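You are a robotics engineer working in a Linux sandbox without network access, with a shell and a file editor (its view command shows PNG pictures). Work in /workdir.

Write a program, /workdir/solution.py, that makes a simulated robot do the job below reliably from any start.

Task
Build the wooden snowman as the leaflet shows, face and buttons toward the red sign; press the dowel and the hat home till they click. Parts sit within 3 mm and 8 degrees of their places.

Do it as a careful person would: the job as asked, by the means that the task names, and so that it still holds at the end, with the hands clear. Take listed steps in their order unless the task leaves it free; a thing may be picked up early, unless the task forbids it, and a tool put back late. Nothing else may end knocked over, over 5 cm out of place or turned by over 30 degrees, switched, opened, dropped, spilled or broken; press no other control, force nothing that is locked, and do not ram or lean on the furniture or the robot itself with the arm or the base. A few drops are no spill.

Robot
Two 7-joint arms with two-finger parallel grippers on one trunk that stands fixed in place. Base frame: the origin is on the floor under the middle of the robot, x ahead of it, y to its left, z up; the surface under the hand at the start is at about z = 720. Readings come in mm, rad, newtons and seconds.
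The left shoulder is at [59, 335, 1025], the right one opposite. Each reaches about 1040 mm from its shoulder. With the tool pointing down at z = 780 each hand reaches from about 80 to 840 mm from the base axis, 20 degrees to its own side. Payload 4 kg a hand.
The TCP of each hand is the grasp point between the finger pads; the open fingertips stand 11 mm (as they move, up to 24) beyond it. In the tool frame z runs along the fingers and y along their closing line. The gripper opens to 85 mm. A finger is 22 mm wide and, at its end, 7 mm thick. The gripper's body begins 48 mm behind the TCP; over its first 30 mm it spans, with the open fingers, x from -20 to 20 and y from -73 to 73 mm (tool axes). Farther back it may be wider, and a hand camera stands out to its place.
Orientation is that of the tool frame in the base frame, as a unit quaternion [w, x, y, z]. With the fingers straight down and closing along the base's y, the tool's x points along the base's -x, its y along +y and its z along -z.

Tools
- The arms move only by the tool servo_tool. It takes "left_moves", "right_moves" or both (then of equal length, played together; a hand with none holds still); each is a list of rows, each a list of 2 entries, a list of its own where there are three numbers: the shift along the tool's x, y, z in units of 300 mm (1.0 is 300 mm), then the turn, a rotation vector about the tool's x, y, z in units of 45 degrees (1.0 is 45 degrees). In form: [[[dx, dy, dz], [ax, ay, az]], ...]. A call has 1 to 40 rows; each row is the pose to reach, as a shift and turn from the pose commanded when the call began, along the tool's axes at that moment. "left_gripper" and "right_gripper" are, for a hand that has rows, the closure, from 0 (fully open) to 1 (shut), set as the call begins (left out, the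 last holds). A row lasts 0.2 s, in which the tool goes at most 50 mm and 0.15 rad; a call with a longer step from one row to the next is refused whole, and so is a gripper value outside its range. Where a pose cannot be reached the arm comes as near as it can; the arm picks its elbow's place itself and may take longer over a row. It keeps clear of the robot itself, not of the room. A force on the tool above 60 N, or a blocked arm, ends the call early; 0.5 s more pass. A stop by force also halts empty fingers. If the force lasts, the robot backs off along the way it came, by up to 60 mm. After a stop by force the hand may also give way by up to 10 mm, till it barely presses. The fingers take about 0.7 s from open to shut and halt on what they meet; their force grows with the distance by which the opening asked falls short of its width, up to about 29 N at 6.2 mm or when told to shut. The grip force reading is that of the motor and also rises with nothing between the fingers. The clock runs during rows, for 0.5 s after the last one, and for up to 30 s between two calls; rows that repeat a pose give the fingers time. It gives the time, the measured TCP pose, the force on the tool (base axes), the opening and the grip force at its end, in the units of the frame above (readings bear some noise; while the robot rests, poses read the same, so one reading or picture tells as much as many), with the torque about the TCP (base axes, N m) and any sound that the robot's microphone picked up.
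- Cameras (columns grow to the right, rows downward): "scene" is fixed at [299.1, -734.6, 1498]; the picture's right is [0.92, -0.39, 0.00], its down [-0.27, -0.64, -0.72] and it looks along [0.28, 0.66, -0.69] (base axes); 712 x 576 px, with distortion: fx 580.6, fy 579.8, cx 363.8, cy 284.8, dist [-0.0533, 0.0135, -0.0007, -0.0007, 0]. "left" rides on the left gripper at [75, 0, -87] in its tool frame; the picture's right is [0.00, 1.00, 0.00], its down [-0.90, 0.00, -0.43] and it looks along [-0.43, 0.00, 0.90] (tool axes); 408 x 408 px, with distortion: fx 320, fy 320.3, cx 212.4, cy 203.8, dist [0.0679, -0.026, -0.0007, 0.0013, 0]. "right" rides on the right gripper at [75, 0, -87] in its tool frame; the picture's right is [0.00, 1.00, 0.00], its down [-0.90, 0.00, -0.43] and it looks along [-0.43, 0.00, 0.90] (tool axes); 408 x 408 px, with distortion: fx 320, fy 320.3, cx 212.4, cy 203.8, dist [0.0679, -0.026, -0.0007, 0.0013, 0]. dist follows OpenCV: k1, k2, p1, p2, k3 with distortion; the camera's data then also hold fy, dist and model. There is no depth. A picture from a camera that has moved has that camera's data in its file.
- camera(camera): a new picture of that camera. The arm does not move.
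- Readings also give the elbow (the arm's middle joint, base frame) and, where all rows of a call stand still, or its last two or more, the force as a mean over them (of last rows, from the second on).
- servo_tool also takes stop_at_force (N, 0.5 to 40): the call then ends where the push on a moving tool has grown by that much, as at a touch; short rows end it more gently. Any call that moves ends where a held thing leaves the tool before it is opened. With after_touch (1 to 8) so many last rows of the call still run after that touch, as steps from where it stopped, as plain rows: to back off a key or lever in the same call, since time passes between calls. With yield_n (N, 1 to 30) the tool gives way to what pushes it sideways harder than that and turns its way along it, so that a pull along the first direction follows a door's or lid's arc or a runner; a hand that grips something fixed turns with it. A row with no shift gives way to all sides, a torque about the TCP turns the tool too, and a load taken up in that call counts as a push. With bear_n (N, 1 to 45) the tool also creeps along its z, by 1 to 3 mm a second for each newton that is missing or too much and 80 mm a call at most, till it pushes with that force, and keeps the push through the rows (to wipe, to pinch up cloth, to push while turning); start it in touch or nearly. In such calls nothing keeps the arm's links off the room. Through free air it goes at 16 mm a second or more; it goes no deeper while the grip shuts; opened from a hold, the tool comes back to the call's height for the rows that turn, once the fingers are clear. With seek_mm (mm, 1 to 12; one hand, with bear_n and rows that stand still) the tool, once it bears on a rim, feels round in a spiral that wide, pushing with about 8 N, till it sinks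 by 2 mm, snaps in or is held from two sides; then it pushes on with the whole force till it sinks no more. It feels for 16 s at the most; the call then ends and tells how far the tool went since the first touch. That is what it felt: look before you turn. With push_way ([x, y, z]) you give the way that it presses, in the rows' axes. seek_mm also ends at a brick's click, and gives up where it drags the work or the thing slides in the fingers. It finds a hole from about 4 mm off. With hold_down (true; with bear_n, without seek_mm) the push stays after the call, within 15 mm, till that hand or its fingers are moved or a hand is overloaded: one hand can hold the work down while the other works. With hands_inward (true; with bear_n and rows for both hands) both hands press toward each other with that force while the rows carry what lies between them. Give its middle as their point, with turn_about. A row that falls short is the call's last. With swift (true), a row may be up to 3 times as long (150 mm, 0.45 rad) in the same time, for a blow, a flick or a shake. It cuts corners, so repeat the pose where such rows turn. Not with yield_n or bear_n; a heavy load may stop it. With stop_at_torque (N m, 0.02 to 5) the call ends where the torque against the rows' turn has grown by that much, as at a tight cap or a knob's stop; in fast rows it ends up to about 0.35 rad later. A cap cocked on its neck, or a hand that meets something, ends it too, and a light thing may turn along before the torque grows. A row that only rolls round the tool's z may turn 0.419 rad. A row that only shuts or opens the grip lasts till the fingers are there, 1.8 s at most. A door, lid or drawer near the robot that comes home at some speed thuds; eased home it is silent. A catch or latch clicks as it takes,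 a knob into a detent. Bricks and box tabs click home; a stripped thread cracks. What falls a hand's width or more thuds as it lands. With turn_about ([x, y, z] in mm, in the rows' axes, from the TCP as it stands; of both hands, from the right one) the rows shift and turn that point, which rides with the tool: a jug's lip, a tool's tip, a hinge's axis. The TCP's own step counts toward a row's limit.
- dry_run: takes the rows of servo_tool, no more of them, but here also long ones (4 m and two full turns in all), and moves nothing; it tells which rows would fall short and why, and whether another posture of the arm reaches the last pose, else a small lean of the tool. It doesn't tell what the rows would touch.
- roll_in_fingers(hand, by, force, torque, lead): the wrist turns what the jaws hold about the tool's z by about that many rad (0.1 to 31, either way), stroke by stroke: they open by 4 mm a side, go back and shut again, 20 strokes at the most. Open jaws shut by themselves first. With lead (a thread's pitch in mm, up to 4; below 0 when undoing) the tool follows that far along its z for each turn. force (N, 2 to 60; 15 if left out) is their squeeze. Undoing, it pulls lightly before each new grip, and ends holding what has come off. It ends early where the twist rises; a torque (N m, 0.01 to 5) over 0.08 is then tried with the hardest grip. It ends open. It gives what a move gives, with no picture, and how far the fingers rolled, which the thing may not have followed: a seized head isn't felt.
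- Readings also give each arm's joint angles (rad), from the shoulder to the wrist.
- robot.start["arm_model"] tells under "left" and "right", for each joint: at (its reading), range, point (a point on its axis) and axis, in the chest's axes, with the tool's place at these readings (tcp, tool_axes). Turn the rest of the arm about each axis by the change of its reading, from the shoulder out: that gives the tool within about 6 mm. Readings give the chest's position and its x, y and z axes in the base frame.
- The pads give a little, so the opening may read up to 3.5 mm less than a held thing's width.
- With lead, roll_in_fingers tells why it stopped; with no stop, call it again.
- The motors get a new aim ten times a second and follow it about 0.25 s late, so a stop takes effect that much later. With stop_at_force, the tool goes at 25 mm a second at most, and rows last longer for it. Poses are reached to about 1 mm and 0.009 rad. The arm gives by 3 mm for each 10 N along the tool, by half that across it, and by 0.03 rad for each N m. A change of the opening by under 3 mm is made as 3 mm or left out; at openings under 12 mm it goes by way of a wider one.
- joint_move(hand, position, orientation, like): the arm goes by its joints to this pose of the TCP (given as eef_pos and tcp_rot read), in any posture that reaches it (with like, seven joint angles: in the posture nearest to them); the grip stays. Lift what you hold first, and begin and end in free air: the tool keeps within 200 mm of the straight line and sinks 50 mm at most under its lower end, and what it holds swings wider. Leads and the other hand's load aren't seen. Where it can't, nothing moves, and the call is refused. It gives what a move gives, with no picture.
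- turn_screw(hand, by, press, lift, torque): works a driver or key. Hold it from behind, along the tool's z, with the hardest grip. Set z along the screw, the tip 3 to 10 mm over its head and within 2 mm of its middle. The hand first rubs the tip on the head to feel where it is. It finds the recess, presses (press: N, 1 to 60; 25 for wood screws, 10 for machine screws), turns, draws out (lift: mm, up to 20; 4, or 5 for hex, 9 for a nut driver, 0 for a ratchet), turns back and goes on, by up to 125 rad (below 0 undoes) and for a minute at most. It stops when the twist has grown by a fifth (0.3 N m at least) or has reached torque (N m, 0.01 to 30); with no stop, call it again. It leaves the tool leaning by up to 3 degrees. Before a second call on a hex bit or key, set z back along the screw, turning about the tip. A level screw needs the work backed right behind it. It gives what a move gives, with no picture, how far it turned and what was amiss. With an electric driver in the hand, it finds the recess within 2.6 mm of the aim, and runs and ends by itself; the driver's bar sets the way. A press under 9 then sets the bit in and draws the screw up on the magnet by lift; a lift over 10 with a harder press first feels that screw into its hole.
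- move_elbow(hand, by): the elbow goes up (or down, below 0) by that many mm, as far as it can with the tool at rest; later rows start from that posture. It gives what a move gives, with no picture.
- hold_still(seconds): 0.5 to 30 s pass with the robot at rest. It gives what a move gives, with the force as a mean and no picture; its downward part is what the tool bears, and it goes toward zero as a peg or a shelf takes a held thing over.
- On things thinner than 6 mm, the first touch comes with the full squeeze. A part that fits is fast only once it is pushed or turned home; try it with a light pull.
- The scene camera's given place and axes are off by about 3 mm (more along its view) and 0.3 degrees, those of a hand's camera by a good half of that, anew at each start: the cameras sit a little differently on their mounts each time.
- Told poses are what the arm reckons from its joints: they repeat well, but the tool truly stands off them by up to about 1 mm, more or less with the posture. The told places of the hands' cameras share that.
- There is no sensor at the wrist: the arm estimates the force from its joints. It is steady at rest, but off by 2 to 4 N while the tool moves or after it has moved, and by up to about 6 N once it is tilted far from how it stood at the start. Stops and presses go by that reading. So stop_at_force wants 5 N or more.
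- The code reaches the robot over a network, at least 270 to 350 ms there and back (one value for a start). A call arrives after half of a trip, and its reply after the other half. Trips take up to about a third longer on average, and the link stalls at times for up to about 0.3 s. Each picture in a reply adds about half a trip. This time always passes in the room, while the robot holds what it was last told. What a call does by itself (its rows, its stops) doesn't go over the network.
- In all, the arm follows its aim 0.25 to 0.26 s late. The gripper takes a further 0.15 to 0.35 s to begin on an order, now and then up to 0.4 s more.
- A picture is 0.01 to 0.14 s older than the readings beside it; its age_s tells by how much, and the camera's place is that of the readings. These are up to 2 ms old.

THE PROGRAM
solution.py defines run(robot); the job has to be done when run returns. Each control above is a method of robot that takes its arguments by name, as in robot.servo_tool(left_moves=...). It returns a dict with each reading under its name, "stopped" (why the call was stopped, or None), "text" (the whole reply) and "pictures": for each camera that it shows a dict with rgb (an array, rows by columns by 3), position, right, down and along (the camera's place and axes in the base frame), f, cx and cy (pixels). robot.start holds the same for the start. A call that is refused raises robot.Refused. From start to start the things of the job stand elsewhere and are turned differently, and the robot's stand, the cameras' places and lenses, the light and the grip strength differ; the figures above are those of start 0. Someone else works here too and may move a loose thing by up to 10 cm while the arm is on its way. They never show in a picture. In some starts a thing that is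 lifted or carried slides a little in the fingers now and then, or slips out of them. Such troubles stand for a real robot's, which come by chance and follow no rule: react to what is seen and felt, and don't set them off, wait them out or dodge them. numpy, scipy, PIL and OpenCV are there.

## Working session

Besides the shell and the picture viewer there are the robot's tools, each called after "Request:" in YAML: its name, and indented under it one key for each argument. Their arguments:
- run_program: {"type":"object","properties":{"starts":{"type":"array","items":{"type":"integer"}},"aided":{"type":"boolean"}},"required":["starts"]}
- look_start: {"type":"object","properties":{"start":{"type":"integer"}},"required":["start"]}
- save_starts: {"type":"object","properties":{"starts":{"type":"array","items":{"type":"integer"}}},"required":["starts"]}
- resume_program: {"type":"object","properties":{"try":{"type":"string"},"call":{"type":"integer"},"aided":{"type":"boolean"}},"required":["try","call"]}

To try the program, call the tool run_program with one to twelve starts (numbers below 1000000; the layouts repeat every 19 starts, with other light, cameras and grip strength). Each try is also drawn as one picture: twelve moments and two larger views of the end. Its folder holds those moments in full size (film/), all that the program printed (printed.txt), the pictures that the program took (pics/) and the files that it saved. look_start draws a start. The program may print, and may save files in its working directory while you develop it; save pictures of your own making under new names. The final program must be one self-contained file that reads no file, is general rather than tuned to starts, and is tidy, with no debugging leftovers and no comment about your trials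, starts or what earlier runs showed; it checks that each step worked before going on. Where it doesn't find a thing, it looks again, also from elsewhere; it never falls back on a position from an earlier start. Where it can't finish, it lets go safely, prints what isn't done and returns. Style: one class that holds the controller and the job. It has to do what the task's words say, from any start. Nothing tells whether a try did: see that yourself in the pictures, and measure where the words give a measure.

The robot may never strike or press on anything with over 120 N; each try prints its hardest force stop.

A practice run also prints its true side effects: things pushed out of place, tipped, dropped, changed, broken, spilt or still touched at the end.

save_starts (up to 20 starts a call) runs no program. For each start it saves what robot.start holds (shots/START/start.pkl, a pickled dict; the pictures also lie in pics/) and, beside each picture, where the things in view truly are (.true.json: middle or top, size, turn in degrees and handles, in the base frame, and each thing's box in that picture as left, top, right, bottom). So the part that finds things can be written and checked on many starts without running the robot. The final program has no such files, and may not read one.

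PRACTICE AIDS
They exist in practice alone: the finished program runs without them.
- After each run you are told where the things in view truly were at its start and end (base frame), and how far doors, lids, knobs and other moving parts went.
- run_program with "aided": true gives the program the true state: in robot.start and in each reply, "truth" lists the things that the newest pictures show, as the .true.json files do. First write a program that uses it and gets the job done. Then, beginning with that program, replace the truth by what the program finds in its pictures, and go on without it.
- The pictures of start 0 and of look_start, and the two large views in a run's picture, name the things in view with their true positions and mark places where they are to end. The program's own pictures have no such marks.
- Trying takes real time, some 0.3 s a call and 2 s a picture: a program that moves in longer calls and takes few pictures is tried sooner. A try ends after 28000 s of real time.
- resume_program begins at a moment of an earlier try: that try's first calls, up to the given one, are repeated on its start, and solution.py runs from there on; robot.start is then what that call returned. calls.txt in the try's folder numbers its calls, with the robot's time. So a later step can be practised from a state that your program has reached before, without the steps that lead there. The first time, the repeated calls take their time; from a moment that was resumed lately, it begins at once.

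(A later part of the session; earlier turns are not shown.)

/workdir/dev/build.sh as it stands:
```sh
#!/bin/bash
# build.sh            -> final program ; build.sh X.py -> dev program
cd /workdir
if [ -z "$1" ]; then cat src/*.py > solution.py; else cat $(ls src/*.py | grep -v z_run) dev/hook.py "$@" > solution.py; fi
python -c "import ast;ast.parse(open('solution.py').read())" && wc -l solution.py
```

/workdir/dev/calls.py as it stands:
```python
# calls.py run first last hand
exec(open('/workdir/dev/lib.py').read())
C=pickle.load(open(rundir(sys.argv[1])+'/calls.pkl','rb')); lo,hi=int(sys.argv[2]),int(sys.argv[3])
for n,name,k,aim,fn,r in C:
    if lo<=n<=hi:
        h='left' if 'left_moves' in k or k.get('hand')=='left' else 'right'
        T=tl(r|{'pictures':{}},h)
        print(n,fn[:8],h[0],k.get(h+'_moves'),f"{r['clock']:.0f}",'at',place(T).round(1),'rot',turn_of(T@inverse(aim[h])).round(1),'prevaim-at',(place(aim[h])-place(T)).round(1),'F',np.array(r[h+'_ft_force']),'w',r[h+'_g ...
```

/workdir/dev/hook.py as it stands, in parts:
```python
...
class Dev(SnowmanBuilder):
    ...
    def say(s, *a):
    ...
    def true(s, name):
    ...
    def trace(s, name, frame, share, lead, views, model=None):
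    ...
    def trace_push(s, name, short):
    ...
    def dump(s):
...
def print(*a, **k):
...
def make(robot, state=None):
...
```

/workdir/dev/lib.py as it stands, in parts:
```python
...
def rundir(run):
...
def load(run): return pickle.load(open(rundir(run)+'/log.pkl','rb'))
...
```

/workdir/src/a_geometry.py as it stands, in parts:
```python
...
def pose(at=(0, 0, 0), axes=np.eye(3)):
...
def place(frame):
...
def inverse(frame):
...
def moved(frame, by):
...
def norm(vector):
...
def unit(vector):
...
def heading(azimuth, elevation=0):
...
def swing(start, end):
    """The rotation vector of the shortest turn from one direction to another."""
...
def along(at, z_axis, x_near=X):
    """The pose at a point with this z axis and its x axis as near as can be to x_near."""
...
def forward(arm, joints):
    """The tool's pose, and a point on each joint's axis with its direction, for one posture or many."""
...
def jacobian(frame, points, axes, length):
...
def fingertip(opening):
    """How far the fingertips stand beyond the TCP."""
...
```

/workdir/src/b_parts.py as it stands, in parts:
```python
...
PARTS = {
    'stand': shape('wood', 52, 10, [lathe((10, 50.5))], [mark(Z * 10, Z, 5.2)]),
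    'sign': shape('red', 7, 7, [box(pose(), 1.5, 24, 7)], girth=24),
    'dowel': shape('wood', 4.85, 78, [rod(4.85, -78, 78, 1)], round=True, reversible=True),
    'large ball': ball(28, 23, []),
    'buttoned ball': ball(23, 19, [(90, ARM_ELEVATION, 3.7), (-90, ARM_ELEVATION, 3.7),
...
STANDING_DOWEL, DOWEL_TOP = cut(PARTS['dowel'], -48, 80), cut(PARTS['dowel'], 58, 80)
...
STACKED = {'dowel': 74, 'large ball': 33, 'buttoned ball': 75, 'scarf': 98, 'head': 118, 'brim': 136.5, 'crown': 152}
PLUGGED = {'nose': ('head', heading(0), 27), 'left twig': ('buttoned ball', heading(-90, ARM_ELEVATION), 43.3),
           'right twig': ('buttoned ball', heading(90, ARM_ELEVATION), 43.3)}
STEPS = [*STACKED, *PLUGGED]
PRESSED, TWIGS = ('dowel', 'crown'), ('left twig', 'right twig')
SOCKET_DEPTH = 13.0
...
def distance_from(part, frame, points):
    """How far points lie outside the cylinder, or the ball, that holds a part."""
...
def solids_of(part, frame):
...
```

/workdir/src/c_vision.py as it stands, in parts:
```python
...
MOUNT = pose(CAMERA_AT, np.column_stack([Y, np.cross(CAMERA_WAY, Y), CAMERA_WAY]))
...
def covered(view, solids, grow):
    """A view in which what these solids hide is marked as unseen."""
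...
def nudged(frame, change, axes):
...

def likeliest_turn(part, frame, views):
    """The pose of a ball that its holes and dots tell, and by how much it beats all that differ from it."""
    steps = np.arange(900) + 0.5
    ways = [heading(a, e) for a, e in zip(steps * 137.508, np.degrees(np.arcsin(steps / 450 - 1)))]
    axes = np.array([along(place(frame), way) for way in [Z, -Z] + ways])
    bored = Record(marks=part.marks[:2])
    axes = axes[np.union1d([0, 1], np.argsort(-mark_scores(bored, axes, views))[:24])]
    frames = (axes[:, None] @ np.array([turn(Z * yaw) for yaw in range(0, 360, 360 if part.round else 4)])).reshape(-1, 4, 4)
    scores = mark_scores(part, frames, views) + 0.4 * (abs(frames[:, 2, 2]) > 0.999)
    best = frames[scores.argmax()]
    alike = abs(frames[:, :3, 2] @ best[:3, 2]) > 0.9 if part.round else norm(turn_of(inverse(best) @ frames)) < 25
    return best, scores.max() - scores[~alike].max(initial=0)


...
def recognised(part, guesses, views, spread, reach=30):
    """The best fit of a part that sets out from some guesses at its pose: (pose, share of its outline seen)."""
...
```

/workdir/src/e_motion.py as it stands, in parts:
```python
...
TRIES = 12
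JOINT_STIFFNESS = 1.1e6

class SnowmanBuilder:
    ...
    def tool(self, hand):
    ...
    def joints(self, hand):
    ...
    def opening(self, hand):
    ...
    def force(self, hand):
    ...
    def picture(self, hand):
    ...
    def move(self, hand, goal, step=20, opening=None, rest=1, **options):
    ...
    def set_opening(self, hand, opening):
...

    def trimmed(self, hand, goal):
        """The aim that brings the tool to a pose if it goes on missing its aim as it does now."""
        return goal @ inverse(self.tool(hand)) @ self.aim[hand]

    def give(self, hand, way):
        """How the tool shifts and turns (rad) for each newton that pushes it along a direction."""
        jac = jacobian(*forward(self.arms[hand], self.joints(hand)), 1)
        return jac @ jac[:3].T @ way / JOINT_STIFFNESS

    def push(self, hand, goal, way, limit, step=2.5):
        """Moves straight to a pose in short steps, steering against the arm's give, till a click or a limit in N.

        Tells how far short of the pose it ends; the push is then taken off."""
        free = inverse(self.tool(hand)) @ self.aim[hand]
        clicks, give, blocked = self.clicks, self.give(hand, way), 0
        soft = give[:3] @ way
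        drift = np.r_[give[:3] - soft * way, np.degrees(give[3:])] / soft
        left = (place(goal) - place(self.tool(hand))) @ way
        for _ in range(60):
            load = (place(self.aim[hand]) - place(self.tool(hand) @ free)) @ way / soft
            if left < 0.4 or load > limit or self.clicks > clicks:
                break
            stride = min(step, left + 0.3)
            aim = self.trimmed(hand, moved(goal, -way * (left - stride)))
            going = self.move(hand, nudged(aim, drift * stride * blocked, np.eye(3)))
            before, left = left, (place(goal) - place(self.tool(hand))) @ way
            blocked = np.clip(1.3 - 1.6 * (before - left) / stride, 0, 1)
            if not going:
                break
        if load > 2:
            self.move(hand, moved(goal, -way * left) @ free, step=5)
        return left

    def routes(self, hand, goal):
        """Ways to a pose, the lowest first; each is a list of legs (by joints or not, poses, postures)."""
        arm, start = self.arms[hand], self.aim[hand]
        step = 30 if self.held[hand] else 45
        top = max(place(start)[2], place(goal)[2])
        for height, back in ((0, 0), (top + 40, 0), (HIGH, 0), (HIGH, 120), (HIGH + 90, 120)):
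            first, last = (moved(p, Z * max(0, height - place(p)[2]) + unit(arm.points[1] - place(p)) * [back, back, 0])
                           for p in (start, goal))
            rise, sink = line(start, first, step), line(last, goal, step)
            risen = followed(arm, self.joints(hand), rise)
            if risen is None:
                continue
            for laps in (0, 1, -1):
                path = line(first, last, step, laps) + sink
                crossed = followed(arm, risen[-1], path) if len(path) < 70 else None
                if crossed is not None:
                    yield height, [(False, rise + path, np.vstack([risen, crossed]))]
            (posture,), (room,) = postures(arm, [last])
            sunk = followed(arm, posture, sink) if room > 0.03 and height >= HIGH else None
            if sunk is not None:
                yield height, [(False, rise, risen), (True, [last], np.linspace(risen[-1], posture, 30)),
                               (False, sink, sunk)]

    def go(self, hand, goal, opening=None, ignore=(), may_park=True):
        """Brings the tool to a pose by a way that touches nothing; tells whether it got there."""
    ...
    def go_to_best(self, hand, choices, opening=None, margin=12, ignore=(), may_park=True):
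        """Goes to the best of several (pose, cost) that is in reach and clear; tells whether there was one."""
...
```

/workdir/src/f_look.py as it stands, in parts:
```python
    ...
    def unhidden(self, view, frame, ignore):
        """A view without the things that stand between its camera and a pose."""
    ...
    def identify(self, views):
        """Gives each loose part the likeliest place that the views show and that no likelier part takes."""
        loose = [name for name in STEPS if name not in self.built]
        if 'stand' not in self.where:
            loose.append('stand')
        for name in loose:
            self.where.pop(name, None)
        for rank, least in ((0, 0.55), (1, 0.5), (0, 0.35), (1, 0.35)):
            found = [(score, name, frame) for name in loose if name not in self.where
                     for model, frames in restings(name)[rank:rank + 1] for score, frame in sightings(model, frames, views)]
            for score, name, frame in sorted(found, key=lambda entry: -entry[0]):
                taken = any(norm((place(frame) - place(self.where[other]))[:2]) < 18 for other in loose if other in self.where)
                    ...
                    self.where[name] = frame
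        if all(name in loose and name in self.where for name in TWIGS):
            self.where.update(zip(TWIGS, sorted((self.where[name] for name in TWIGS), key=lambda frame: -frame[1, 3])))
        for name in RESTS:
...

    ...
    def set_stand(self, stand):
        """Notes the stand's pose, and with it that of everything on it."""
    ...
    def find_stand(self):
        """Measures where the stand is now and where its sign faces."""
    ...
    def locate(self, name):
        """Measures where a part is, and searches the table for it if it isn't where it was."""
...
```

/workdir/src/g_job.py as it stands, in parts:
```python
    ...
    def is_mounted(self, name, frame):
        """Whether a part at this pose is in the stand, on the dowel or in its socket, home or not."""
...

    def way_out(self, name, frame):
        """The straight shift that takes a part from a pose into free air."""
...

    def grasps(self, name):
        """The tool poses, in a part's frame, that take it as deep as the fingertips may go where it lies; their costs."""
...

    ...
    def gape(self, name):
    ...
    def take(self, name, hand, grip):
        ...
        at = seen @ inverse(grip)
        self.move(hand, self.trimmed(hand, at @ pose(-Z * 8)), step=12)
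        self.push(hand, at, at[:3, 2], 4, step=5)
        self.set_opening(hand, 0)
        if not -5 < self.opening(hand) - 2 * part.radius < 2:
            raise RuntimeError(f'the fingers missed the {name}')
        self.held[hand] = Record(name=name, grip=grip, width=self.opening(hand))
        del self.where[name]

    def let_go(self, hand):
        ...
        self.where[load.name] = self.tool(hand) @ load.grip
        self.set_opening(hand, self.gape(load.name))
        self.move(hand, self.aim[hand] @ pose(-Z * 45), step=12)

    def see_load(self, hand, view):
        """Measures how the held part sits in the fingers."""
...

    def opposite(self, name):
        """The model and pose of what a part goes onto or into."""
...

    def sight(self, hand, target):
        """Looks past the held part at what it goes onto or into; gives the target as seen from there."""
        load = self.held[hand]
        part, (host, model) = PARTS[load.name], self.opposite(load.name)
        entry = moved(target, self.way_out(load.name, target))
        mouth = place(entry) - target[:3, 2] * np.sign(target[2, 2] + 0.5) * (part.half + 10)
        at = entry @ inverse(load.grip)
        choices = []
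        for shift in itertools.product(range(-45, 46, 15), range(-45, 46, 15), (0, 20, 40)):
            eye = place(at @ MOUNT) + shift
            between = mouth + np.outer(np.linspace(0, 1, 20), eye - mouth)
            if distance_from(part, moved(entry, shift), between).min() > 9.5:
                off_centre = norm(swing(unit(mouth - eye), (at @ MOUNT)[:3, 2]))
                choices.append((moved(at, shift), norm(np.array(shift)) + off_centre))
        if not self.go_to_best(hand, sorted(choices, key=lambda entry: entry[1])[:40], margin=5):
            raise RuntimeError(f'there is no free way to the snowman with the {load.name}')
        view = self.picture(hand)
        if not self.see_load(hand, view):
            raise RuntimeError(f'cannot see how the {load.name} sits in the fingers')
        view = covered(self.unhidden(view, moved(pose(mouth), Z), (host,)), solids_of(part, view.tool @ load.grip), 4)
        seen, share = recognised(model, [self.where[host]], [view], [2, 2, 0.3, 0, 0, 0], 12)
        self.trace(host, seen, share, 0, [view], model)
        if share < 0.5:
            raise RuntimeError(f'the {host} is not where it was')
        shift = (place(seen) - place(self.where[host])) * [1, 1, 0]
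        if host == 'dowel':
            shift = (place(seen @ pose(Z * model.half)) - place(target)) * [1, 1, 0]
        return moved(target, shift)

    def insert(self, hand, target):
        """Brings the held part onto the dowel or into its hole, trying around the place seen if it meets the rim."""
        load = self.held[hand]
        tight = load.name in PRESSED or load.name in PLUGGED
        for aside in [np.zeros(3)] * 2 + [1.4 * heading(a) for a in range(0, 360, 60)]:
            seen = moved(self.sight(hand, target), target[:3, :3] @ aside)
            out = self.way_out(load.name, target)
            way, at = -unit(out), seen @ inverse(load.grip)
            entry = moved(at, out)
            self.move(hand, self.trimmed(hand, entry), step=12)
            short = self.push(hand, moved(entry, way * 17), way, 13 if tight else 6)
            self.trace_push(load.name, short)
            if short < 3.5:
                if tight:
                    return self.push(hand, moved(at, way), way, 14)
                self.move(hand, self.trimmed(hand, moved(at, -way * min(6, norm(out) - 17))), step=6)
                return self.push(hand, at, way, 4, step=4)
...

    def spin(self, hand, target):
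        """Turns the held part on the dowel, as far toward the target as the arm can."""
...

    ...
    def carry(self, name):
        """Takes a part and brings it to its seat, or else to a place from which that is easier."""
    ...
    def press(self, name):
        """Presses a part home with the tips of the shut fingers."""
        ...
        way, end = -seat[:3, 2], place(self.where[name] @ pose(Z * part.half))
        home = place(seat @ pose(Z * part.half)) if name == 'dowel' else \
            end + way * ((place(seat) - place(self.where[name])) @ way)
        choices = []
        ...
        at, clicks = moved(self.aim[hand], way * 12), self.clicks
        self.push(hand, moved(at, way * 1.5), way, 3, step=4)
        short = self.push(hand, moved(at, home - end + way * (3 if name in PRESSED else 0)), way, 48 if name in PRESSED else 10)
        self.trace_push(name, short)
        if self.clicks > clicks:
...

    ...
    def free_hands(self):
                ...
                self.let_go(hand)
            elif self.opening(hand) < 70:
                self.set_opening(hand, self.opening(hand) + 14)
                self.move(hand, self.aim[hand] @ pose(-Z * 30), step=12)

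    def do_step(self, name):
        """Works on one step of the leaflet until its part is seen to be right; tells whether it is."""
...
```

```bash
cd /workdir && sed -i "s/    if lo<=n<=hi:/    if lo<=n<=hi and name!='camera':/" dev/calls.py && python dev/calls.py 10 66 82; python dev/calls.py 10 96 116
```

```text
66 <genexpr r 19 143 at [595.3 -65.2 928.5] rot [-49.6 -34.4  90.6] prevaim-at [-14.4 -95.2 -36. ] F [-0.5  0.8  0.8] w 0.0
67 push r 2 144 at [595.3 -65.2 924.3] rot [-0.1  0.1 -0.1] prevaim-at [ 0.1 -0.1  4.5] F [ 0.3 -0.3  0.4] w 0.0
68 push r 2 146 at [595.3 -65.4 920.7] rot [0.3 0.1 0.3] prevaim-at [0.2 0.  4.1] F [1.1 0.4 1. ] w 0.0
69 push r 2 147 at [595.6 -65.5 916.9] rot [-0.3  0.3 -0.3] prevaim-at [-0.1  0.   3.9] F [1.3 0.7 0.8] w 0.0
70 push r 2 148 at [595.7 -65.2 916.9] rot [0.2 0.1 0.1] prevaim-at [-0.1 -0.2 -0.1] F [1.1 0.8 2.8] w 0.0
71 push r 2 149 at [595.7 -65.2 916.9] rot [0.  0.3 0. ] prevaim-at [-0.3  0.  -1.9] F [1.1 0.8 0.4] w 0.0
72 push r 2 150 at [595.4 -67.  916.8] rot [ 0.3 -0.   0.3] prevaim-at [0.1 1.6 0.4] F [-0.3  0.8  2.8] w 0.0
73 push r 2 152 at [593.5 -66.9 916.9] rot [-0.2  0.4 -0.4] prevaim-at [ 1.  -0.2 -2.2] F [0.7 0.6 6.2] w 0.0
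74 push r 2 153 at [594.8 -66.9 916.6] rot [ 0.  -0.2 -0.1] prevaim-at [-1.9 -0.5 -4.4] F [0.5 0.8 9.4] w 0.0
75 push r 2 154 at [593.4 -67.2 916.1] rot [ 0.2 -0.2  0.3] prevaim-at [-0.2 -0.7 -6.4] F [ 0.5  1.1 12. ] w 0.0
76 push r 2 155 at [595.  -67.4 915.5] rot [ 0.5 -0.6 -0.5] prevaim-at [-2.7 -1.  -8.3] F [ 0.5  1.6 14.8] w 0.0
77 push r 2 157 at [594.  -66.9 915.1] rot [-0.  -0.6  0.3] prevaim-at [ -1.3  -1.6 -10.4] F [ 0.6  1.1 16. ] w 0.0
78 push r 2 158 at [593.9 -66.9 913.3] rot [ 0.5 -0.4 -0.5] prevaim-at [ -2.2  -1.6 -11.1] F [ 0.2  1.5 16.5] w 0.0
79 push r 2 159 at [595.5 -67.2 911.1] rot [ 0.4 -1.1  0.3] prevaim-at [ -4.   -1.7 -11.4] F [-0.6  0.5 18.3] w 0.0
80 push r 4 161 at [594.7 -67.  911.2] rot [ 0.6 -0.8 -0.1] prevaim-at [ -2.4  -2.  -14. ] F [-0.3  1.1  0.2] w 0.0
81 press r 5 163 at [594.7 -66.3 936.6] rot [-0.1  0.1  0.1] prevaim-at [ -0.2  -0.8 -25.2] F [-1.2  2.1 -2.5] w 0.0
82 free_han r 2 164 at [594.6 -66.4 936.3] rot [-0.1  0.1  0.1] prevaim-at [-0.1 -0.7  0.1] F [-1.2  2.  -2.4] w 14.0
96 take l 5 199 at [686.3  48.7 756.5] rot [-0.1  0.   0. ] prevaim-at [-18.4  31.8  21.6] F [ 0.4 -0.1  1.4] w 72.5
97 push l 2 200 at [689.1  45.1 754.4] rot [-0.3 -0.  -0. ] prevaim-at [-2.4  3.3  2.3] F [ 1.  -0.6  0.8] w 72.5
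98 push l 2 202 at [690.3  42.5 753.5] rot [ 0.2 -0.2  0.1] prevaim-at [-1.   2.1  1.1] F [ 0.7 -0.2  1.2] w 72.5
99 take l 2 204 at [690.2  42.6 753.7] rot [ 0.  -0.3  0.1] prevaim-at [ 0.2 -0.5 -0.6] F [ 0.4 -0.4  3.9] w 55.7
100 carry l 4 206 at [690.5  42.5 778. ] rot [-0.  -0.1  0. ] prevaim-at [ -0.1  -0.4 -24.9] F [ 1.6 -0.2 -0.5] w 55.7
101 <genexpr r 27 213 at [ 429.6 -429.5  999.5] rot [  79.1    2.5 -135.8] prevaim-at [  63.2  372.7 -124.6] F [ 0.3 -2.   1.8] w 85.1
102 go l 22 218 at [618.  -96.5 925.2] rot [-0.4  0.  59.8] prevaim-at [  72.4  138.6 -147.1] F [ 0.7  0.3 -0.2] w 55.2
104 insert l 5 221 at [586.7 -67.8 926.5] rot [ 1.7  0.8 -0. ] prevaim-at [ 30.9 -29.1  -1.4] F [ 1.2  1.1 -1.3] w 55.2
105 push l 2 222 at [587.4 -66.7 923.6] rot [-0.3  0.1  0.4] prevaim-at [-0.5 -1.1  2.2] F [ 0.9  1.  -0.7] w 55.2
106 push l 2 223 at [586.9 -68.  920.7] rot [ 0.2 -0.2 -0.3] prevaim-at [0.6 0.5 2.6] F [1.2 1.  0.2] w 55.2
107 push l 2 224 at [587.4 -67.  918.4] rot [-0.3 -0.1  0.4] prevaim-at [-0.  -1.3  2.4] F [ 2.1  0.9 -0.9] w 55.2
108 push l 2 226 at [587.4 -67.8 915.7] rot [ 0.3  0.  -0.2] prevaim-at [0.4 0.1 2.6] F [ 1.9 -0.7 -0.1] w 55.2
109 push l 2 227 at [587.5 -67.6 913. ] rot [-0.   0.   0.1] prevaim-at [ 0.2 -0.6  2.8] F [ 3.3 -0.6 -0.2] w 55.2
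110 push l 2 228 at [587.1 -67.  910.5] rot [ 0.1 -0.1 -0.2] prevaim-at [ 0.5 -0.9  2.8] F [ 2.6 -0.7 -0.1] w 55.2
111 push l 2 230 at [587.7 -67.8 909.2] rot [0.2 0.1 0.3] prevaim-at [-0.3  0.1  1.6] F [1.7 0.1 0. ] w 55.2
112 insert l 23 235 at [586.8 -67.3 779.1] rot [-0.2  0.2 -0.4] prevaim-at [  0.8  -0.9 129.8] F [ 2.5 -0.5  0.6] w 55.2
113 push l 2 236 at [587.6 -67.1 775.3] rot [ 0.3 -0.3  0.1] prevaim-at [-0.4 -0.8  4.3] F [1.4 0.1 0.1] w 55.2
114 push l 2 238 at [587.4 -68.  774.2] rot [-0.1 -0.  -0.1] prevaim-at [ 0.3 -0.1  1.4] F [1.2 0.4 0.4] w 55.2
115 let_go l 2 239 at [587.5 -68.  774.4] rot [ 0.1  0.2 -0.1] prevaim-at [-0.1 -0.4 -0.5] F [ 1.3 -0.3  0.7] w 72.5
116 let_go l 5 241 at [549.  -69.  796.9] rot [ 0.1  0.2 -0.1] prevaim-at [ 38.4   0.6 -23. ] F [2.2 0.3 0.5] w 72.5
```

```bash
cd /workdir && sed -n '1,3p;27,31p' runs/010_start0/calls.txt | cut -c1-150; python - <<'E'
s=open('/workdir/src/e_motion.py').read()
a=s.index("    def trimmed(self"); b=s.index("    def routes(self")
s=s[:a]+'''    def give(self, hand, way):
        """How the tool shifts and turns for each newton that pushes it along a direction."""
        jac = jacobian(*forward(self.arms[hand], self.joints(hand)), 1)
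        change = jac @ jac[:3].T @ way / JOINT_STIFFNESS
        return np.r_[change[:3], np.degrees(change[3:])]

    def push(self, hand, goal, way, limit, point=np.zeros(3), step=2.5):
        """Moves along a direction to a pose in short steps, till a click or a force limit in N; then eases off.

        A point of the tool is steered along its line against the arm's give. Tells how far short it ends."""
        def miss():
            return place(goal @ pose(point)) - place(self.tool(hand) @ pose(point))
        clicks, give, left = self.clicks, self.give(hand, way), miss() @ way
        soft = give[:3] @ way
        trim = place(self.aim[hand] @ pose(point)) - place(self.tool(hand) @ pose(point))
        lag, blocked = 0.0, 0.0

        def aim(short, force):
            return nudged(moved(goal, trim - way * short), give * force, np.eye(3))
        for _ in range(60):
            if left < 0.4 or lag > limit * soft or self.clicks > clicks:
                break
            stride = min(step, left + 0.3)
            depth = left - stride - lag
            short = left - stride * (1 - blocked)
            going = self.move(hand, aim(short, (short - depth) / soft), step=step + 2)
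            before, left = left, miss() @ way
            lag, blocked = left - depth, np.clip(1.3 - 1.6 * (before - left) / stride, 0, 1)
            trim = trim + 0.4 * (miss() - way * left)
            if not going:
                break
        if lag > 1.5:
            self.move(hand, aim(left, 0), step=5)
        return left

'''+s[b:]
s=s.replace("JOINT_STIFFNESS = 1.1e6","JOINT_STIFFNESS = 1.0e6")
open('/workdir/src/e_motion.py','w').write(s)

s=open('/workdir/src/c_vision.py').read()
s=s.replace('''def likeliest_turn(part, frame, views):
    """The pose of a ball that its holes and dots tell, and by how much it beats all that differ from it."""
    steps = np.arange(900) + 0.5
''','''def likeliest_turn(part, frame, views, upright):
    """The pose of a ball that its holes and dots tell, and by how much it beats all that differ from it."""
    steps = np.arange(0 if upright else 900) + 0.5
''')
s=s.replace("scores[~alike].max(initial=0)","scores[~alike].max(initial=-9 if upright else 0)")
open('/workdir/src/c_vision.py','w').write(s)
s=open('/workdir/src/f_look.py').read()
s=s.replace("likeliest_turn(part, frame, views)","likeliest_turn(part, frame, views, mounted)")
s=s.replace('''        if all(name in loose and name in self.where for name in TWIGS):''','''        for name in loose:
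            if name in STACKED and name in self.where and 'stand' in self.where \\
                    and norm((place(self.where[name]) - place(self.where['stand']))[:2]) < 35:
                self.where[name] = self.seat(name)
        if all(name in loose and name in self.where for name in TWIGS):''')
open('/workdir/src/f_look.py','w').write(s)

s=open('/workdir/src/g_job.py').read()
s=s.replace("self.move(hand, self.trimmed(hand, at @ pose(-Z * 8)), step=12)","self.move(hand, at @ pose(-Z * 9), step=12)")
s=s.replace('''            self.move(hand, self.trimmed(hand, entry), step=12)
            short = self.push(hand, moved(entry, way * 17), way, 13 if tight else 6)
''','''            mouth = place(load.grip @ pose(-Z * np.sign(target[2, 2] + 0.5) * PARTS[load.name].half))
            self.move(hand, moved(entry, -way * 3), step=12)
            short = self.push(hand, moved(entry, way * 17), way, 13 if tight else 6, mouth)
''')
s=s.replace("return self.push(hand, moved(at, way), way, 14)","return self.push(hand, moved(at, way), way, 14)")
s=s.replace("self.move(hand, self.trimmed(hand, moved(at, -way * min(6, norm(out) - 17))), step=6)","self.move(hand, moved(self.aim[hand], way * max(0, norm(out) - 25)), step=6)")
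s=s.replace('''        self.push(hand, moved(at, way * 1.5), way, 3, step=4)
        short = self.push(hand, moved(at, home - end + way * (3 if name in PRESSED else 0)), way, 48 if name in PRESSED else 10)
''','''        tip = place(inverse(at) @ pose(end))
        self.push(hand, moved(at, way * 1.5), way, 2, tip, step=4)
        beyond, limit = (3, 48) if name in PRESSED else (0, 10)
        short = self.push(hand, moved(at, home - end + way * beyond), way, limit, tip)
''')
s=s.replace('''            elif self.opening(hand) < 70:
                self.set_opening(hand, self.opening(hand) + 14)
                self.move(hand, self.aim[hand] @ pose(-Z * 30), step=12)
''','')
s=s.replace('''        if not -5 < self.opening(hand) - 2 * part.radius < 2:
''','''        if not -5 < self.opening(hand) - 2 * part.radius < 2:
            self.draw_back(hand, name)
''')
s=s.replace('''        self.set_opening(hand, self.gape(load.name))
        self.move(hand, self.aim[hand] @ pose(-Z * 45), step=12)
''','''        self.draw_back(hand, load.name)

    def draw_back(self, hand, name):
        self.set_opening(hand, self.gape(name))
        self.move(hand, self.aim[hand] @ pose(-Z * 45), step=12)
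''')
open('/workdir/src/g_job.py','w').write(s)
E
cat > dev/state.py <<'E'
# state.py run step -> writes dev/_state.py, prints call number
exec(open('/workdir/dev/lib.py').read())
import base64
n,blob=pickle.load(open(rundir(sys.argv[1])+'/states.pkl','rb'))[sys.argv[2]]
open('/workdir/dev/_state.py','w').write(f"STATE = {base64.b64encode(blob)!r}\n"); print(rundir(sys.argv[1]),'call',n)
E
python dev/state.py 10 dowel
cat > dev/x3.py <<'E'
def lean(b, tag):
    b.find_stand(); b.locate('dowel'); T = b.where['dowel']
    b.say('LEAN', tag, (T[:2, 2] * 156).round(1), 'stand', place(b.where['stand']), 'base', place(T @ pose(-Z * 70)), [(t['centre'], t['tilt']) for t in b.true('dowel') + b.true('log')])
def run(robot):
    b = make(robot, STATE)
    try:
        b.locate('dowel'); b.carry('dowel'); lean(b, 'in')
        b.press('dowel'); lean(b, 'pressed')
        seat = b.seat
        b.seat = lambda n: moved(seat(n), X * 4)
        b.press('dowel'); b.seat = seat; lean(b, 'shifted')
        b.press('dowel'); lean(b, 'back')
        del b.seat
    finally:
        b.dump()
E
dev/build.sh dev/_state.py dev/x3.py
```

```text
1 5.6 s servo_tool
2 7.3 s servo_tool
3 7.6 s camera
27 73.4 s servo_tool
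28 73.8 s camera
29 76.5 s servo_tool
30 76.9 s camera
31 80.7 s servo_tool
/workdir/runs/010_start0 call 28
1631 solution.py
```

Request:
resume_program:
  try: "010_start0"
  call: 28
  aided: true

```text
start 0: the program ran to its end; ended at 294 s after 121 calls; force stops 0; side effects: none; picture: runs/011_start0/film.png
truly, at the start (base frame, mm): large ball middle [694.0, 38.0, 749.0], turned -54.0 degrees; buttoned ball middle [582.0, -268.0, 745.0], turned 175.0 degrees; felt scarf middle [468.0, 360.0, 730.0], turned 104.0 degrees; snowman head middle [505.0, 144.0, 742.0], turned -152.0 degrees; hat brim middle [655.0, -285.0, 737.0], turned -90.0 degrees; carrot nose middle [535.0, 205.0, 742.0], turned 180.0 degrees; twig arm middle [515.0, 297.0, 742.0], turned 90.0 degrees; twig arm middle [525.0, -397.0, 742.0], turned -90.0 degrees; long dowel middle [665.0, -185.0, 804.0], turned 180.0 degrees; hat crown middle [599.0, -403.0, 739.0], turned -66.0 degrees; log stand middle [595.0, -65.0, 743.0], turned -90.0 degrees; snowman project board middle [575.0, -65.0, 738.0], turned -90.0 degrees; snowman leaflet middle [869.0, -136.0, 853.0], turned -95.0 degrees
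truly, at the end (base frame, mm): large ball middle [694.0, 38.0, 749.0], turned -54.0 degrees; buttoned ball middle [582.0, -268.0, 745.0], turned 175.0 degrees; felt scarf middle [468.0, 360.0, 730.0], turned 104.0 degrees; snowman head middle [505.0, 144.0, 742.0], turned -152.0 degrees; hat brim middle [655.0, -285.0, 737.0], turned -90.0 degrees; carrot nose middle [535.0, 205.0, 742.0], turned 180.0 degrees; twig arm middle [515.0, 297.0, 742.0], turned 90.0 degrees; long dowel middle [596.0, -65.0, 809.0], turned 0.0 degrees; hat crown middle [599.0, -403.0, 739.0], turned -66.0 degrees; log stand middle [595.0, -65.0, 743.0], turned -90.0 degrees; snowman project board middle [575.0, -65.0, 738.0], turned -90.0 degrees; snowman leaflet middle [869.0, -136.0, 853.0], turned -95.0 degrees
```

```bash
cd /workdir; grep -v inspect runs/011_start0/trace.txt | cut -c1-200; python dev/calls.py 11 14 80 | grep -E "push|press" | cut -c1-130
```

```text
[4 81s] PLAN dowel right cost 5 pick az 117 tilt 0 camaz 120 put az -60 tilt 0 camaz -60 [595. -67. 810.] yaw 180 grip [-0.  -0.  78.7]
[6 85s] take dowel r 1 [ 664.3 -185.6  804. ] az 0.3 tilt 0.0 share 1.00 lead 0.0 err [-0.7 -0.6  0. ] yaw -89.7 truetilt 0
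[14 102s] see_load dowel r 1 [594.8 -51.8 833.8] az -180.0 tilt 0.4 share 0.96 lead 0.0 err [-0.2 -1.8  1.8] yaw -90.0 truetilt 0
[14 102s] sight stand r 1 [594.5 -66.1 736. ] az 180.0 tilt 0.0 share 0.96 lead 0.0 err [-0.5 -1.1  0. ] yaw -0.0 truetilt 0
[26 118s]   pushed dowel short 1.5 clicks 0
[40 147s] LEAN in [-0.2  0.5] stand [595.01 -66.23 736.  ] base [594.43 -65.79 745.86] [([595.0, -65.0, 815.0], 1), ([595.0, -65.0, 743.0], 0)]
[53 165s]    CALL servo_tool None ['heard: snap']
[54 168s]   pushed dowel short 1.7 clicks 1
[62 189s] LEAN pressed [2.9 0.5] stand [594.73 -66.06 736.  ] base [594.17 -65.51 739.51] [([596.0, -64.0, 810.0], 1), ([595.0, -65.0, 743.0], 0)]
[83 220s]   pushed dowel short 0.6 clicks 1
[91 241s] LEAN shifted [6.7 1.5] stand [594.56 -66.84 736.  ] base [594.37 -66.28 739.85] [([598.0, -64.0, 809.0], 2), ([595.0, -65.0, 743.0], 0)]
[113 273s]   pushed dowel short 0.7 clicks 1
[121 294s] LEAN back [3.4 0.2] stand [594.52 -66.44 736.  ] base [593.97 -65.51 739.21] [([596.0, -65.0, 809.0], 1), ([595.0, -65.0, 743.0], 0)]
16 push r 2 105 at [592.9 -66.1 911.5] rot [ 0.1 -0.2  0.1] prevaim-at [1.1 0.5 1.9] F [-0.7  1.8  0.4] w 9.7
17 push r 2 106 at [593.2 -66.1 907.9] rot [ 0.1 -0.3  0.1] prevaim-at [-0.2  0.5  3. ] F [-1.6  1.9  1.1] w 9.7
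18 push r 2 107 at [593.8 -65.5 905.8] rot [ 0.1 -0.3  0.1] prevaim-at [-0.6 -0.1  2.6] F [-1.1  2.   1. ] w 9.7
19 push r 2 109 at [593.6 -65.7 902.8] rot [ 0.  -0.2  0.1] prevaim-at [-0.   0.4  3.1] F [-1.   2.3  0.8] w 9.7
20 push r 2 110 at [593.6 -65.6 900.6] rot [ 0.1 -0.1  0.1] prevaim-at [-0.4  0.1  2.8] F [-0.3  1.5  0.5] w 9.7
21 push r 2 111 at [593.5 -65.8 899.1] rot [ 0.  -0.2  0.1] prevaim-at [-0.2  0.4  1.8] F [-0.4  0.6  1. ] w 9.7
22 push r 2 112 at [593.8 -65.7 897.9] rot [-0.1  0.   0.1] prevaim-at [-0.7  0.1  0.5] F [-1.2  0.6  3.1] w 9.7
23 push r 2 114 at [593.1 -65.8 897.4] rot [ 0.1 -0.2  0.1] prevaim-at [-0.8 -0.2 -1.5] F [-0.4  0.3  5.4] w 9.7
24 push r 2 115 at [592.9 -66.4 895.4] rot [ 0.3 -0.5  0.1] prevaim-at [-1.2  0.1 -2. ] F [0.4 1.1 6.1] w 9.7
25 push r 2 116 at [593.2 -65.7 894.9] rot [ 0.3 -0.6  0.1] prevaim-at [-2.4 -1.2 -4. ] F [-0.1  1.   8.3] w 9.7
26 push r 3 118 at [593.5 -65.6 894.9] rot [ 0.2 -0.6  0.1] prevaim-at [-1.8 -0.7 -6.4] F [0.8 1.1 0.1] w 9.7
27 push r 2 119 at [594.6 -65.6 894.8] rot [-0.   0.   0.1] prevaim-at [-1.   0.2 -0.3] F [-0.5  0.8  3.8] w 9.7
28 push r 2 120 at [594.2 -66.2 894.7] rot [ 0.1  0.2 -0. ] prevaim-at [-0.   0.8 -2.7] F [0.7 1.5 5.7] w 9.7
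29 push r 2 121 at [593.3 -66.1 894.4] rot [ 0.2 -0.5 -0. ] prevaim-at [-1.3 -0.5 -4.9] F [0.4 0.9 9.4] w 9.7
30 push r 3 123 at [594.3 -65.3 894.3] rot [ 0.2 -0.7 -0. ] prevaim-at [-3.4 -1.6 -7.3] F [-1.2 -1.   1.2] w 9.7
42 push r 2 153 at [594.2 -65.3 926.2] rot [ 0.2 -0.1 -0. ] prevaim-at [ 0.1 -0.   4.1] F [0.6 1.8 0.8] w 0.0
43 push r 2 154 at [593.7 -65.7 922.3] rot [ 0.2 -0.2 -0. ] prevaim-at [0.2 0.3 4. ] F [-0.3  2.9  1. ] w 0.0
44 push r 2 155 at [593.8 -65.5 918. ] rot [ 0.2 -0.  -0. ] prevaim-at [0.2 0.1 4.3] F [0.6 2.8 0.7] w 0.0
45 push r 2 157 at [594.1 -65.4 917. ] rot [ 0.2 -0.  -0. ] prevaim-at [0.1 0.1 1.3] F [0.5 2.5 0. ] w 0.0
46 push r 2 158 at [595.3 -65.5 916.8] rot [ 0.3 -0.3 -0. ] prevaim-at [-0.9  0.3 -0. ] F [-0.5  2.1  3.6] w 0.0
47 push r 2 159 at [594.3 -67.1 916.7] rot [ 0.1  0.1 -0. ] prevaim-at [ 1.   1.  -2.4] F [-0.3  1.5  6.4] w 0.0
48 push r 2 160 at [594.6 -66.7 916.6] rot [ 0.4 -0.3 -0. ] prevaim-at [-1.1 -0.8 -4.8] F [-0.9  1.7  9.3] w 0.0
49 push r 2 162 at [594.3 -66.5 916. ] rot [ 0.1 -0.3 -0.1] prevaim-at [-1.3 -1.2 -6.7] F [-1.9  1.6 11.9] w 0.0
50 push r 2 163 at [594.4 -66.3 915.4] rot [ 0.3 -0.7 -0. ] prevaim-at [-2.1 -1.7 -8.6] F [-2.1  2.2 13.6] w 0.0
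51 push r 2 164 at [594.6 -66.7 915.1] rot [ 0.4 -0.5 -0.2] prevaim-at [ -2.5  -1.5 -10.8] F [-2.9  1.4 16.8] w 0.0
52 push r 2 165 at [593.9 -67.1 913.6] rot [ 0.6 -0.8 -0.2] prevaim-at [ -2.2  -1.5 -11.8] F [-2.5  1.3 17.4] w 0.0
53 push r 2 167 at [595.2 -66.1 911.1] rot [ 0.8 -1.1 -0.2] prevaim-at [ -4.1  -2.8 -11.8] F [-2.8  0.9 18.1] w 0.0
54 push r 5 168 at [597.  -65.2 911.2] rot [ 0.6 -1.6 -0.2] prevaim-at [ -5.1  -3.2 -14.4] F [-1.5  0.2 -0.6] w 0.0
55 press r 5 170 at [596.9 -65.2 935.9] rot [-0.1 -0.2 -0.1] prevaim-at [  0.3  -0.  -25. ] F [ 1.2  1.7 -0.5] w 0.0
64 push r 2 195 at [597.6 -65.2 920.2] rot [ 0.1  0.2 -0.3] prevaim-at [-0.7  0.2  3.7] F [-0.7  0.6  2.4] w 0.0
65 push r 2 196 at [597.4 -65.3 915.8] rot [ 0.1  0.2 -0.3] prevaim-at [-0.1  0.1  4.1] F [ 0.  -0.1  1.7] w 0.0
66 push r 2 198 at [597.4 -65.  912.2] rot [ 0.1  0.2 -0.3] prevaim-at [-0.3 -0.1  3.7] F [0.1 0.4 2. ] w 0.0
67 push r 2 199 at [597.1 -65.  911. ] rot [ 0.1  0.2 -0.1] prevaim-at [-0.1  0.1  0.9] F [0.3 0.  3.5] w 0.0
68 push r 2 200 at [598.8 -66.  910.8] rot [ 0.2  0.1 -0.3] prevaim-at [-2.   0.9 -1. ] F [-0.6  0.7  6.3] w 0.0
69 push r 2 202 at [597.5 -66.3 910.8] rot [ 0.3 -0.  -0.3] prevaim-at [ 1.   0.1 -2.9] F [0.6 1.6 9.4] w 0.0
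70 push r 2 203 at [597.9 -66.5 910.8] rot [ 0.3  0.1 -0.3] prevaim-at [-0.5 -0.5 -4.6] F [ 0.7  1.1 11. ] w 0.0
71 push r 2 204 at [598.4 -66.7 910.7] rot [ 0.2 -0.2 -0.3] prevaim-at [-1.  -0.6 -6.1] F [ 0.5  0.9 13.7] w 0.0
72 push r 2 206 at [598.4 -66.5 910.7] rot [ 0.4 -0.5 -0.2] prevaim-at [-1.2 -1.1 -7.8] F [ 1.2  1.2 15.2] w 0.0
73 push r 2 207 at [598.  -66.6 910.6] rot [ 0.3 -0.2 -0. ] prevaim-at [-1.1 -1.1 -9.3] F [ 0.7  1.4 17.2] w 0.0
74 push r 2 208 at [598.  -66.8 910.6] rot [ 0.4 -0.6 -0.1] prevaim-at [ -1.4  -1.1 -10.9] F [ 0.6  1.3 18.5] w 0.0
75 push r 2 209 at [598.5 -66.5 910.5] rot [ 0.4 -0.8 -0.1] prevaim-at [ -1.9  -1.5 -12.3] F [ 0.8  1.1 20.9] w 0.0
76 push r 2 210 at [598.  -66.4 910.4] rot [ 0.2 -0.9 -0.2] prevaim-at [ -1.6  -1.6 -13.7] F [ 1.5  1.7 21.9] w 0.0
77 push r 2 212 at [598.6 -66.4 910.4] rot [ 0.6 -0.8 -0.1] prevaim-at [ -2.4  -1.7 -15.1] F [ 0.4  2.1 23. ] w 0.0
78 push r 2 213 at [598.3 -66.3 910.4] rot [ 0.6 -0.9 -0.2] prevaim-at [ -2.1  -1.9 -16.3] F [ 0.8  2.  26.5] w 0.0
79 push r 2 214 at [598.6 -66.1 910.3] rot [ 0.7 -0.9 -0.2] prevaim-at [ -2.7  -2.2 -17.5] F [ 0.6  1.7 27.6] w 0.0
80 push r 2 216 at [598.6 -66.5 910.3] rot [ 0.7 -1.  -0.2] prevaim-at [ -2.8  -2.  -18.8] F [ 0.7  1.9 28.9] w 0.0
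```

```bash
cd /workdir && python - <<'E'
s=open('/workdir/src/e_motion.py').read()
a=s.index("        trim = place(self.aim[hand] @ pose(point))"); b=s.index("    def routes(self")
s=s[:a]+'''        free_trim = place(self.aim[hand] @ pose(point)) - place(self.tool(hand) @ pose(point))
        load_trim, lag, blocked = np.zeros(3), 0.0, 0.0

        def aim(short, lag):
            at = moved(goal, free_trim + load_trim * lag - way * short)
            return nudged(at, give * lag / soft, np.eye(3))
        for _ in range(60):
            if left < 0.4 or lag > limit * soft or self.clicks > clicks:
                break
            stride = min(step, left + 0.3)
            depth, short = left - stride - lag, left - stride * (1 - blocked)
            going = self.move(hand, aim(short, short - depth), step=step + 2)
            before, left = left, miss() @ way
            lag, blocked = left - depth, np.clip(1.3 - 1.6 * (before - left) / stride, 0, 1)
            if lag < 3:
                free_trim = free_trim + 0.4 * (miss() - way * left)
            else:
                load_trim = load_trim + 0.4 * (miss() - way * left) / lag
            if not going:
                break
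        if lag > 1.5:
            self.move(hand, aim(left, 0), step=8)
        return left

'''+s[b:]
open('/workdir/src/e_motion.py','w').write(s)
E
python dev/state.py 11 end; tail -1 runs/011_start0/calls.txt
cat > dev/x3.py <<'E'
def lean(b, tag):
    b.locate('dowel'); T = b.where['dowel']
    b.say('LEAN', tag, (T[:2, 2] * 156).round(1), 'base', place(T @ pose(-Z * 70)), [(t['centre'], t['tilt']) for t in b.true('dowel') + b.true('log')])
def run(robot):
    b = make(robot, STATE)
    try:
        h = 'right'
        for dist in (4, 10):
            top = place(b.where['dowel'] @ pose(Z * 78))
            at = tool(top + X * (11 + 4.85 + 8) + Z * (fingertip(0) - 8), 0, 0, 180)
            print(b.go(h, at, 0)); b.move(h, moved(at, -X * (8 + dist)), step=2); b.say(b.force(h)); b.picture('left')
            b.move(h, at, step=2); b.move(h, moved(at, Z * 40))
            lean(b, f'side {dist}')
        b.press('dowel'); lean(b, 'pressed')
    finally:
        b.dump()
E
dev/build.sh dev/_state.py dev/x3.py
```

```text
/workdir/runs/011_start0 call 121
149 293.8 s camera
1635 solution.py
```

Request:
resume_program:
  try: "011_start0"
  call: 149
  aided: true

```text
start 0: the program ran to its end; ended at 387 s after 47 calls; force stops 0; side effects: none; picture: runs/012_start0/film.png
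truly, at the start (base frame, mm): large ball middle [694.0, 38.0, 749.0], turned -54.0 degrees; buttoned ball middle [582.0, -268.0, 745.0], turned 175.0 degrees; felt scarf middle [468.0, 360.0, 730.0], turned 104.0 degrees; snowman head middle [505.0, 144.0, 742.0], turned -152.0 degrees; hat brim middle [655.0, -285.0, 737.0], turned -90.0 degrees; carrot nose middle [535.0, 205.0, 742.0], turned 180.0 degrees; twig arm middle [515.0, 297.0, 742.0], turned 90.0 degrees; twig arm middle [525.0, -397.0, 742.0], turned -90.0 degrees; long dowel middle [665.0, -185.0, 804.0], turned 180.0 degrees; hat crown middle [599.0, -403.0, 739.0], turned -66.0 degrees; log stand middle [595.0, -65.0, 743.0], turned -90.0 degrees; snowman project board middle [575.0, -65.0, 738.0], turned -90.0 degrees; snowman leaflet middle [869.0, -136.0, 853.0], turned -95.0 degrees
truly, at the end (base frame, mm): large ball middle [694.0, 38.0, 749.0], turned -54.0 degrees; buttoned ball middle [582.0, -268.0, 745.0], turned 175.0 degrees; felt scarf middle [468.0, 360.0, 730.0], turned 104.0 degrees; snowman head middle [505.0, 144.0, 742.0], turned -152.0 degrees; hat brim middle [655.0, -285.0, 737.0], turned -90.0 degrees; twig arm middle [515.0, 297.0, 742.0], turned 90.0 degrees; twig arm middle [525.0, -397.0, 742.0], turned -90.0 degrees; long dowel middle [594.0, -66.0, 809.0], turned 0.0 degrees; hat crown middle [599.0, -403.0, 739.0], turned -66.0 degrees; log stand middle [595.0, -65.0, 743.0], turned -90.0 degrees; snowman project board middle [575.0, -65.0, 738.0], turned -90.0 degrees; snowman leaflet middle [869.0, -136.0, 853.0], turned -95.0 degrees
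True
True
```

```bash
cd /workdir && grep -v inspect runs/012_start0/trace.txt | cut -c1-200; python dev/calls.py 12 19 60 | grep -E "push|press" | cut -c1-130 | awk 'NR%2==0'
```

```text
[1 299s] >> True
[2 301s] [ 1.   0.8 -0.2]
[9 314s] LEAN side 4 [-0.9  1.3] base [594.09 -66.01 739.42] [([594.0, -65.0, 809.0], 1), ([595.0, -65.0, 743.0], 0)]
[10 321s] >> True
[11 324s] [1.6 1.4 0.7]
[18 337s] LEAN side 10 [-2.2  1.5] base [594.08 -65.54 738.15] [([594.0, -64.0, 809.0], 1), ([595.0, -65.0, 743.0], 0)]
[40 369s]   pushed dowel short 0.7 clicks 1
[47 386s] LEAN pressed [-0.9 -2.3] base [594.41 -65.44 739.98] [([594.0, -66.0, 809.0], 1), ([595.0, -65.0, 743.0], 0)]
21 push r 2 345 at [592.4 -63.4 913.8] rot [ 0.   0.3 -0.1] prevaim-at [-0.1 -0.2  4.7] F [0.3 2.  0.5] w 0.0
23 push r 2 347 at [592.4 -63.9 910.5] rot [ 0.1  0.1 -0.1] prevaim-at [-0.  -0.2  0. ] F [0.2 1.7 4.8] w 0.0
25 push r 2 350 at [593.6 -66.1 910.9] rot [ 0.2  0.1 -0.1] prevaim-at [-1.7  1.6 -0.2] F [-0.1  2.8  4.1] w 0.0
27 push r 2 353 at [594.  -67.  910.8] rot [-0.  -0.3 -0.3] prevaim-at [-0.8 -0.8 -3.3] F [0.2 2.1 7.9] w 0.0
29 push r 2 355 at [594.3 -66.4 910.6] rot [ 0.1 -0.4  0.2] prevaim-at [-1.1 -1.1 -6.5] F [ 0.5  2.3 12.4] w 0.0
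31 push r 2 358 at [594.8 -66.3 910.7] rot [ 0.1 -0.5  0.1] prevaim-at [-1.5 -1.  -9.8] F [ 0.   2.4 15.8] w 0.0
33 push r 2 360 at [595.8 -65.8 910.4] rot [ 0.2 -0.5 -0.1] prevaim-at [ -2.8  -1.7 -12.5] F [ 0.6  1.8 20.3] w 0.0
35 push r 2 363 at [595.3 -65.9 910.3] rot [ 0.3 -0.9 -0.1] prevaim-at [ -2.9  -1.9 -15.2] F [ 1.  2. 23.] w 0.0
37 push r 2 365 at [594.8 -66.2 910.2] rot [ 0.5 -1.2 -0.1] prevaim-at [ -3.   -2.1 -17.5] F [ 1.   2.3 25.3] w 0.0
39 push r 2 368 at [594.6 -66.2 910.1] rot [ 0.6 -1.5 -0.1] prevaim-at [ -3.   -2.3 -19.5] F [ 0.6  2.1 28.4] w 0.0
41 press r 5 371 at [594.4 -66.2 934.8] rot [-0.   0.2 -0.2] prevaim-at [  0.   -0.8 -24.6] F [-1.2  0.5 -1.1] w 0.0
```

```bash
cd /workdir && python - <<'E'
s=open('/workdir/src/g_job.py').read()
a=s.index("    def way_out(self"); b=s.index("    def grasps(self")
s=s[:a]+'''    def mouth(self, name):
        """Where a part's leading end meets what it goes onto or into."""
        host = HOSTS[name]
        way, reach = (PLUGGED[name][1], PARTS[host].radius) if name in PLUGGED else (Z, PARTS[host].half)
        return place(self.where[host] @ pose(way * reach))

    def way_in(self, name):
        return -self.seat(name)[:3, 2]

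    def way_out(self, name, frame):
        """The straight shift that takes a part from a pose into free air."""
        if not self.is_mounted(name, frame):
            return Z * (45 if name == 'dowel' else 25)
        return self.mouth(name) - self.way_in(name) * (PARTS[name].half + 10) - place(frame)

'''+s[b:]
a=s.index("    def opposite(self"); b=s.index("    def spin(self")
s=s[:a]+'''    def sight(self, hand, target):
        """Looks past the held part at what it goes onto or into, and measures both."""
        load = self.held[hand]
        part, host, mouth = PARTS[load.name], HOSTS[load.name], self.mouth(load.name)
        entry = moved(target, self.way_out(load.name, target))
        at = entry @ inverse(load.grip)
        choices = []
        for shift in itertools.product(range(-45, 46, 15), range(-45, 46, 15), (0, 20, 40)):
            eye = place(at @ MOUNT) + shift
            between = mouth + np.outer(np.linspace(0, 1, 20), eye - mouth)
            if distance_from(part, moved(entry, shift), between).min() > 9.5:
                off_centre = norm(swing(unit(mouth - eye), (at @ MOUNT)[:3, 2]))
                choices.append((moved(at, shift), norm(np.array(shift)) + off_centre))
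        if not self.go_to_best(hand, sorted(choices, key=lambda entry: entry[1])[:40], margin=5):
            raise RuntimeError(f'there is no free way to the snowman with the {load.name}')
        view = self.picture(hand)
        if not self.see_load(hand, view):
            raise RuntimeError(f'cannot see how the {load.name} sits in the fingers')
        view = covered(view, solids_of(part, view.tool @ load.grip), 4)
        for name in dict.fromkeys(('stand', host)):
            frame, model = self.where[name], DOWEL_TOP if name == 'dowel' else PARTS[name]
            top = frame @ pose(Z * model.half)
            spread = [2, 2, 1, 1, 1, 3] if model.colour == 'white' else [2, 2, 0.3, 0, 0, 0]
            seen, share = recognised(model, [frame], [self.unhidden(view, top, (name,))], spread, 12)
            self.trace(name, seen, share, 0, [view], model)
            if share < 0.5 and name == host:
                raise RuntimeError(f'the {host} is not where it was')
            if name == 'dowel':
                foot = place(self.seat(name) @ pose(-Z * model.half))
                way = unit(place(seen @ pose(Z * model.half)) - foot)
                self.where[name] = along(foot + way * model.half, way)
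            elif name == host and name != 'stand':
                self.where[name] = seen
            elif share > 0.7:
                self.set_stand(seen)

    def insert(self, hand, target):
        """Brings the held part onto the dowel or into its hole, trying around the place seen if it meets the rim."""
        load = self.held[hand]
        name, attitude = load.name, inverse(self.seat(load.name)) @ target
        tight = name in PRESSED or name in PLUGGED
        for aside in [np.zeros(3)] * 2 + [1.4 * heading(a) for a in range(0, 360, 60)]:
            self.sight(hand, self.seat(name) @ attitude)
            target, way = self.seat(name) @ attitude, self.way_in(name)
            home = target @ inverse(load.grip)
            entry = moved(home, self.way_out(name, target) + target[:3, :3] @ aside)
            lead = place(inverse(home) @ moved(target, way * PARTS[name].half))
            self.move(hand, moved(entry, -way * 3), step=12)
            short = self.push(hand, moved(entry, way * 16), way, 12 if tight else 6, lead)
            self.trace_push(name, short)
            if short < 3:
                if tight:
                    self.push(hand, moved(home, way * 2), way, 22 if name in PRESSED else 10)
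                else:
                    self.move(hand, moved(home, -way * min(7, (place(home) - place(entry)) @ way - 16)), step=6)
                    self.push(hand, home, way, 4, step=4)
                return
            self.move(hand, entry, step=6)
        raise RuntimeError(f'the {name} does not go in')

'''+s[b:]
s=s.replace('''        home = place(seat @ pose(Z * part.half)) if name == 'dowel' else \\
            end + way * ((place(seat) - place(self.where[name])) @ way)
''','''        home = place(seat @ pose(Z * part.half))
''')
open('/workdir/src/g_job.py','w').write(s)
s=open('/workdir/src/b_parts.py').read()
s=s.replace("PRESSED, TWIGS =","HOSTS = {**dict.fromkeys(STACKED, 'dowel'), 'dowel': 'stand', **{name: entry[0] for name, entry in PLUGGED.items()}}\nPRESSED, TWIGS =")
open('/workdir/src/b_parts.py','w').write(s)
E
python dev/state.py 10 "large ball"
cat > dev/x4.py <<'E'
TRIES = 4
def run(robot):
    b = make(robot, STATE)
    try:
        for n in STEPS[:7]:
            if n not in b.built and not b.do_step(n): break
    finally:
        b.dump()
E
dev/build.sh dev/_state.py dev/x4.py
```

```text
/workdir/runs/010_start0 call 89
1638 solution.py
```

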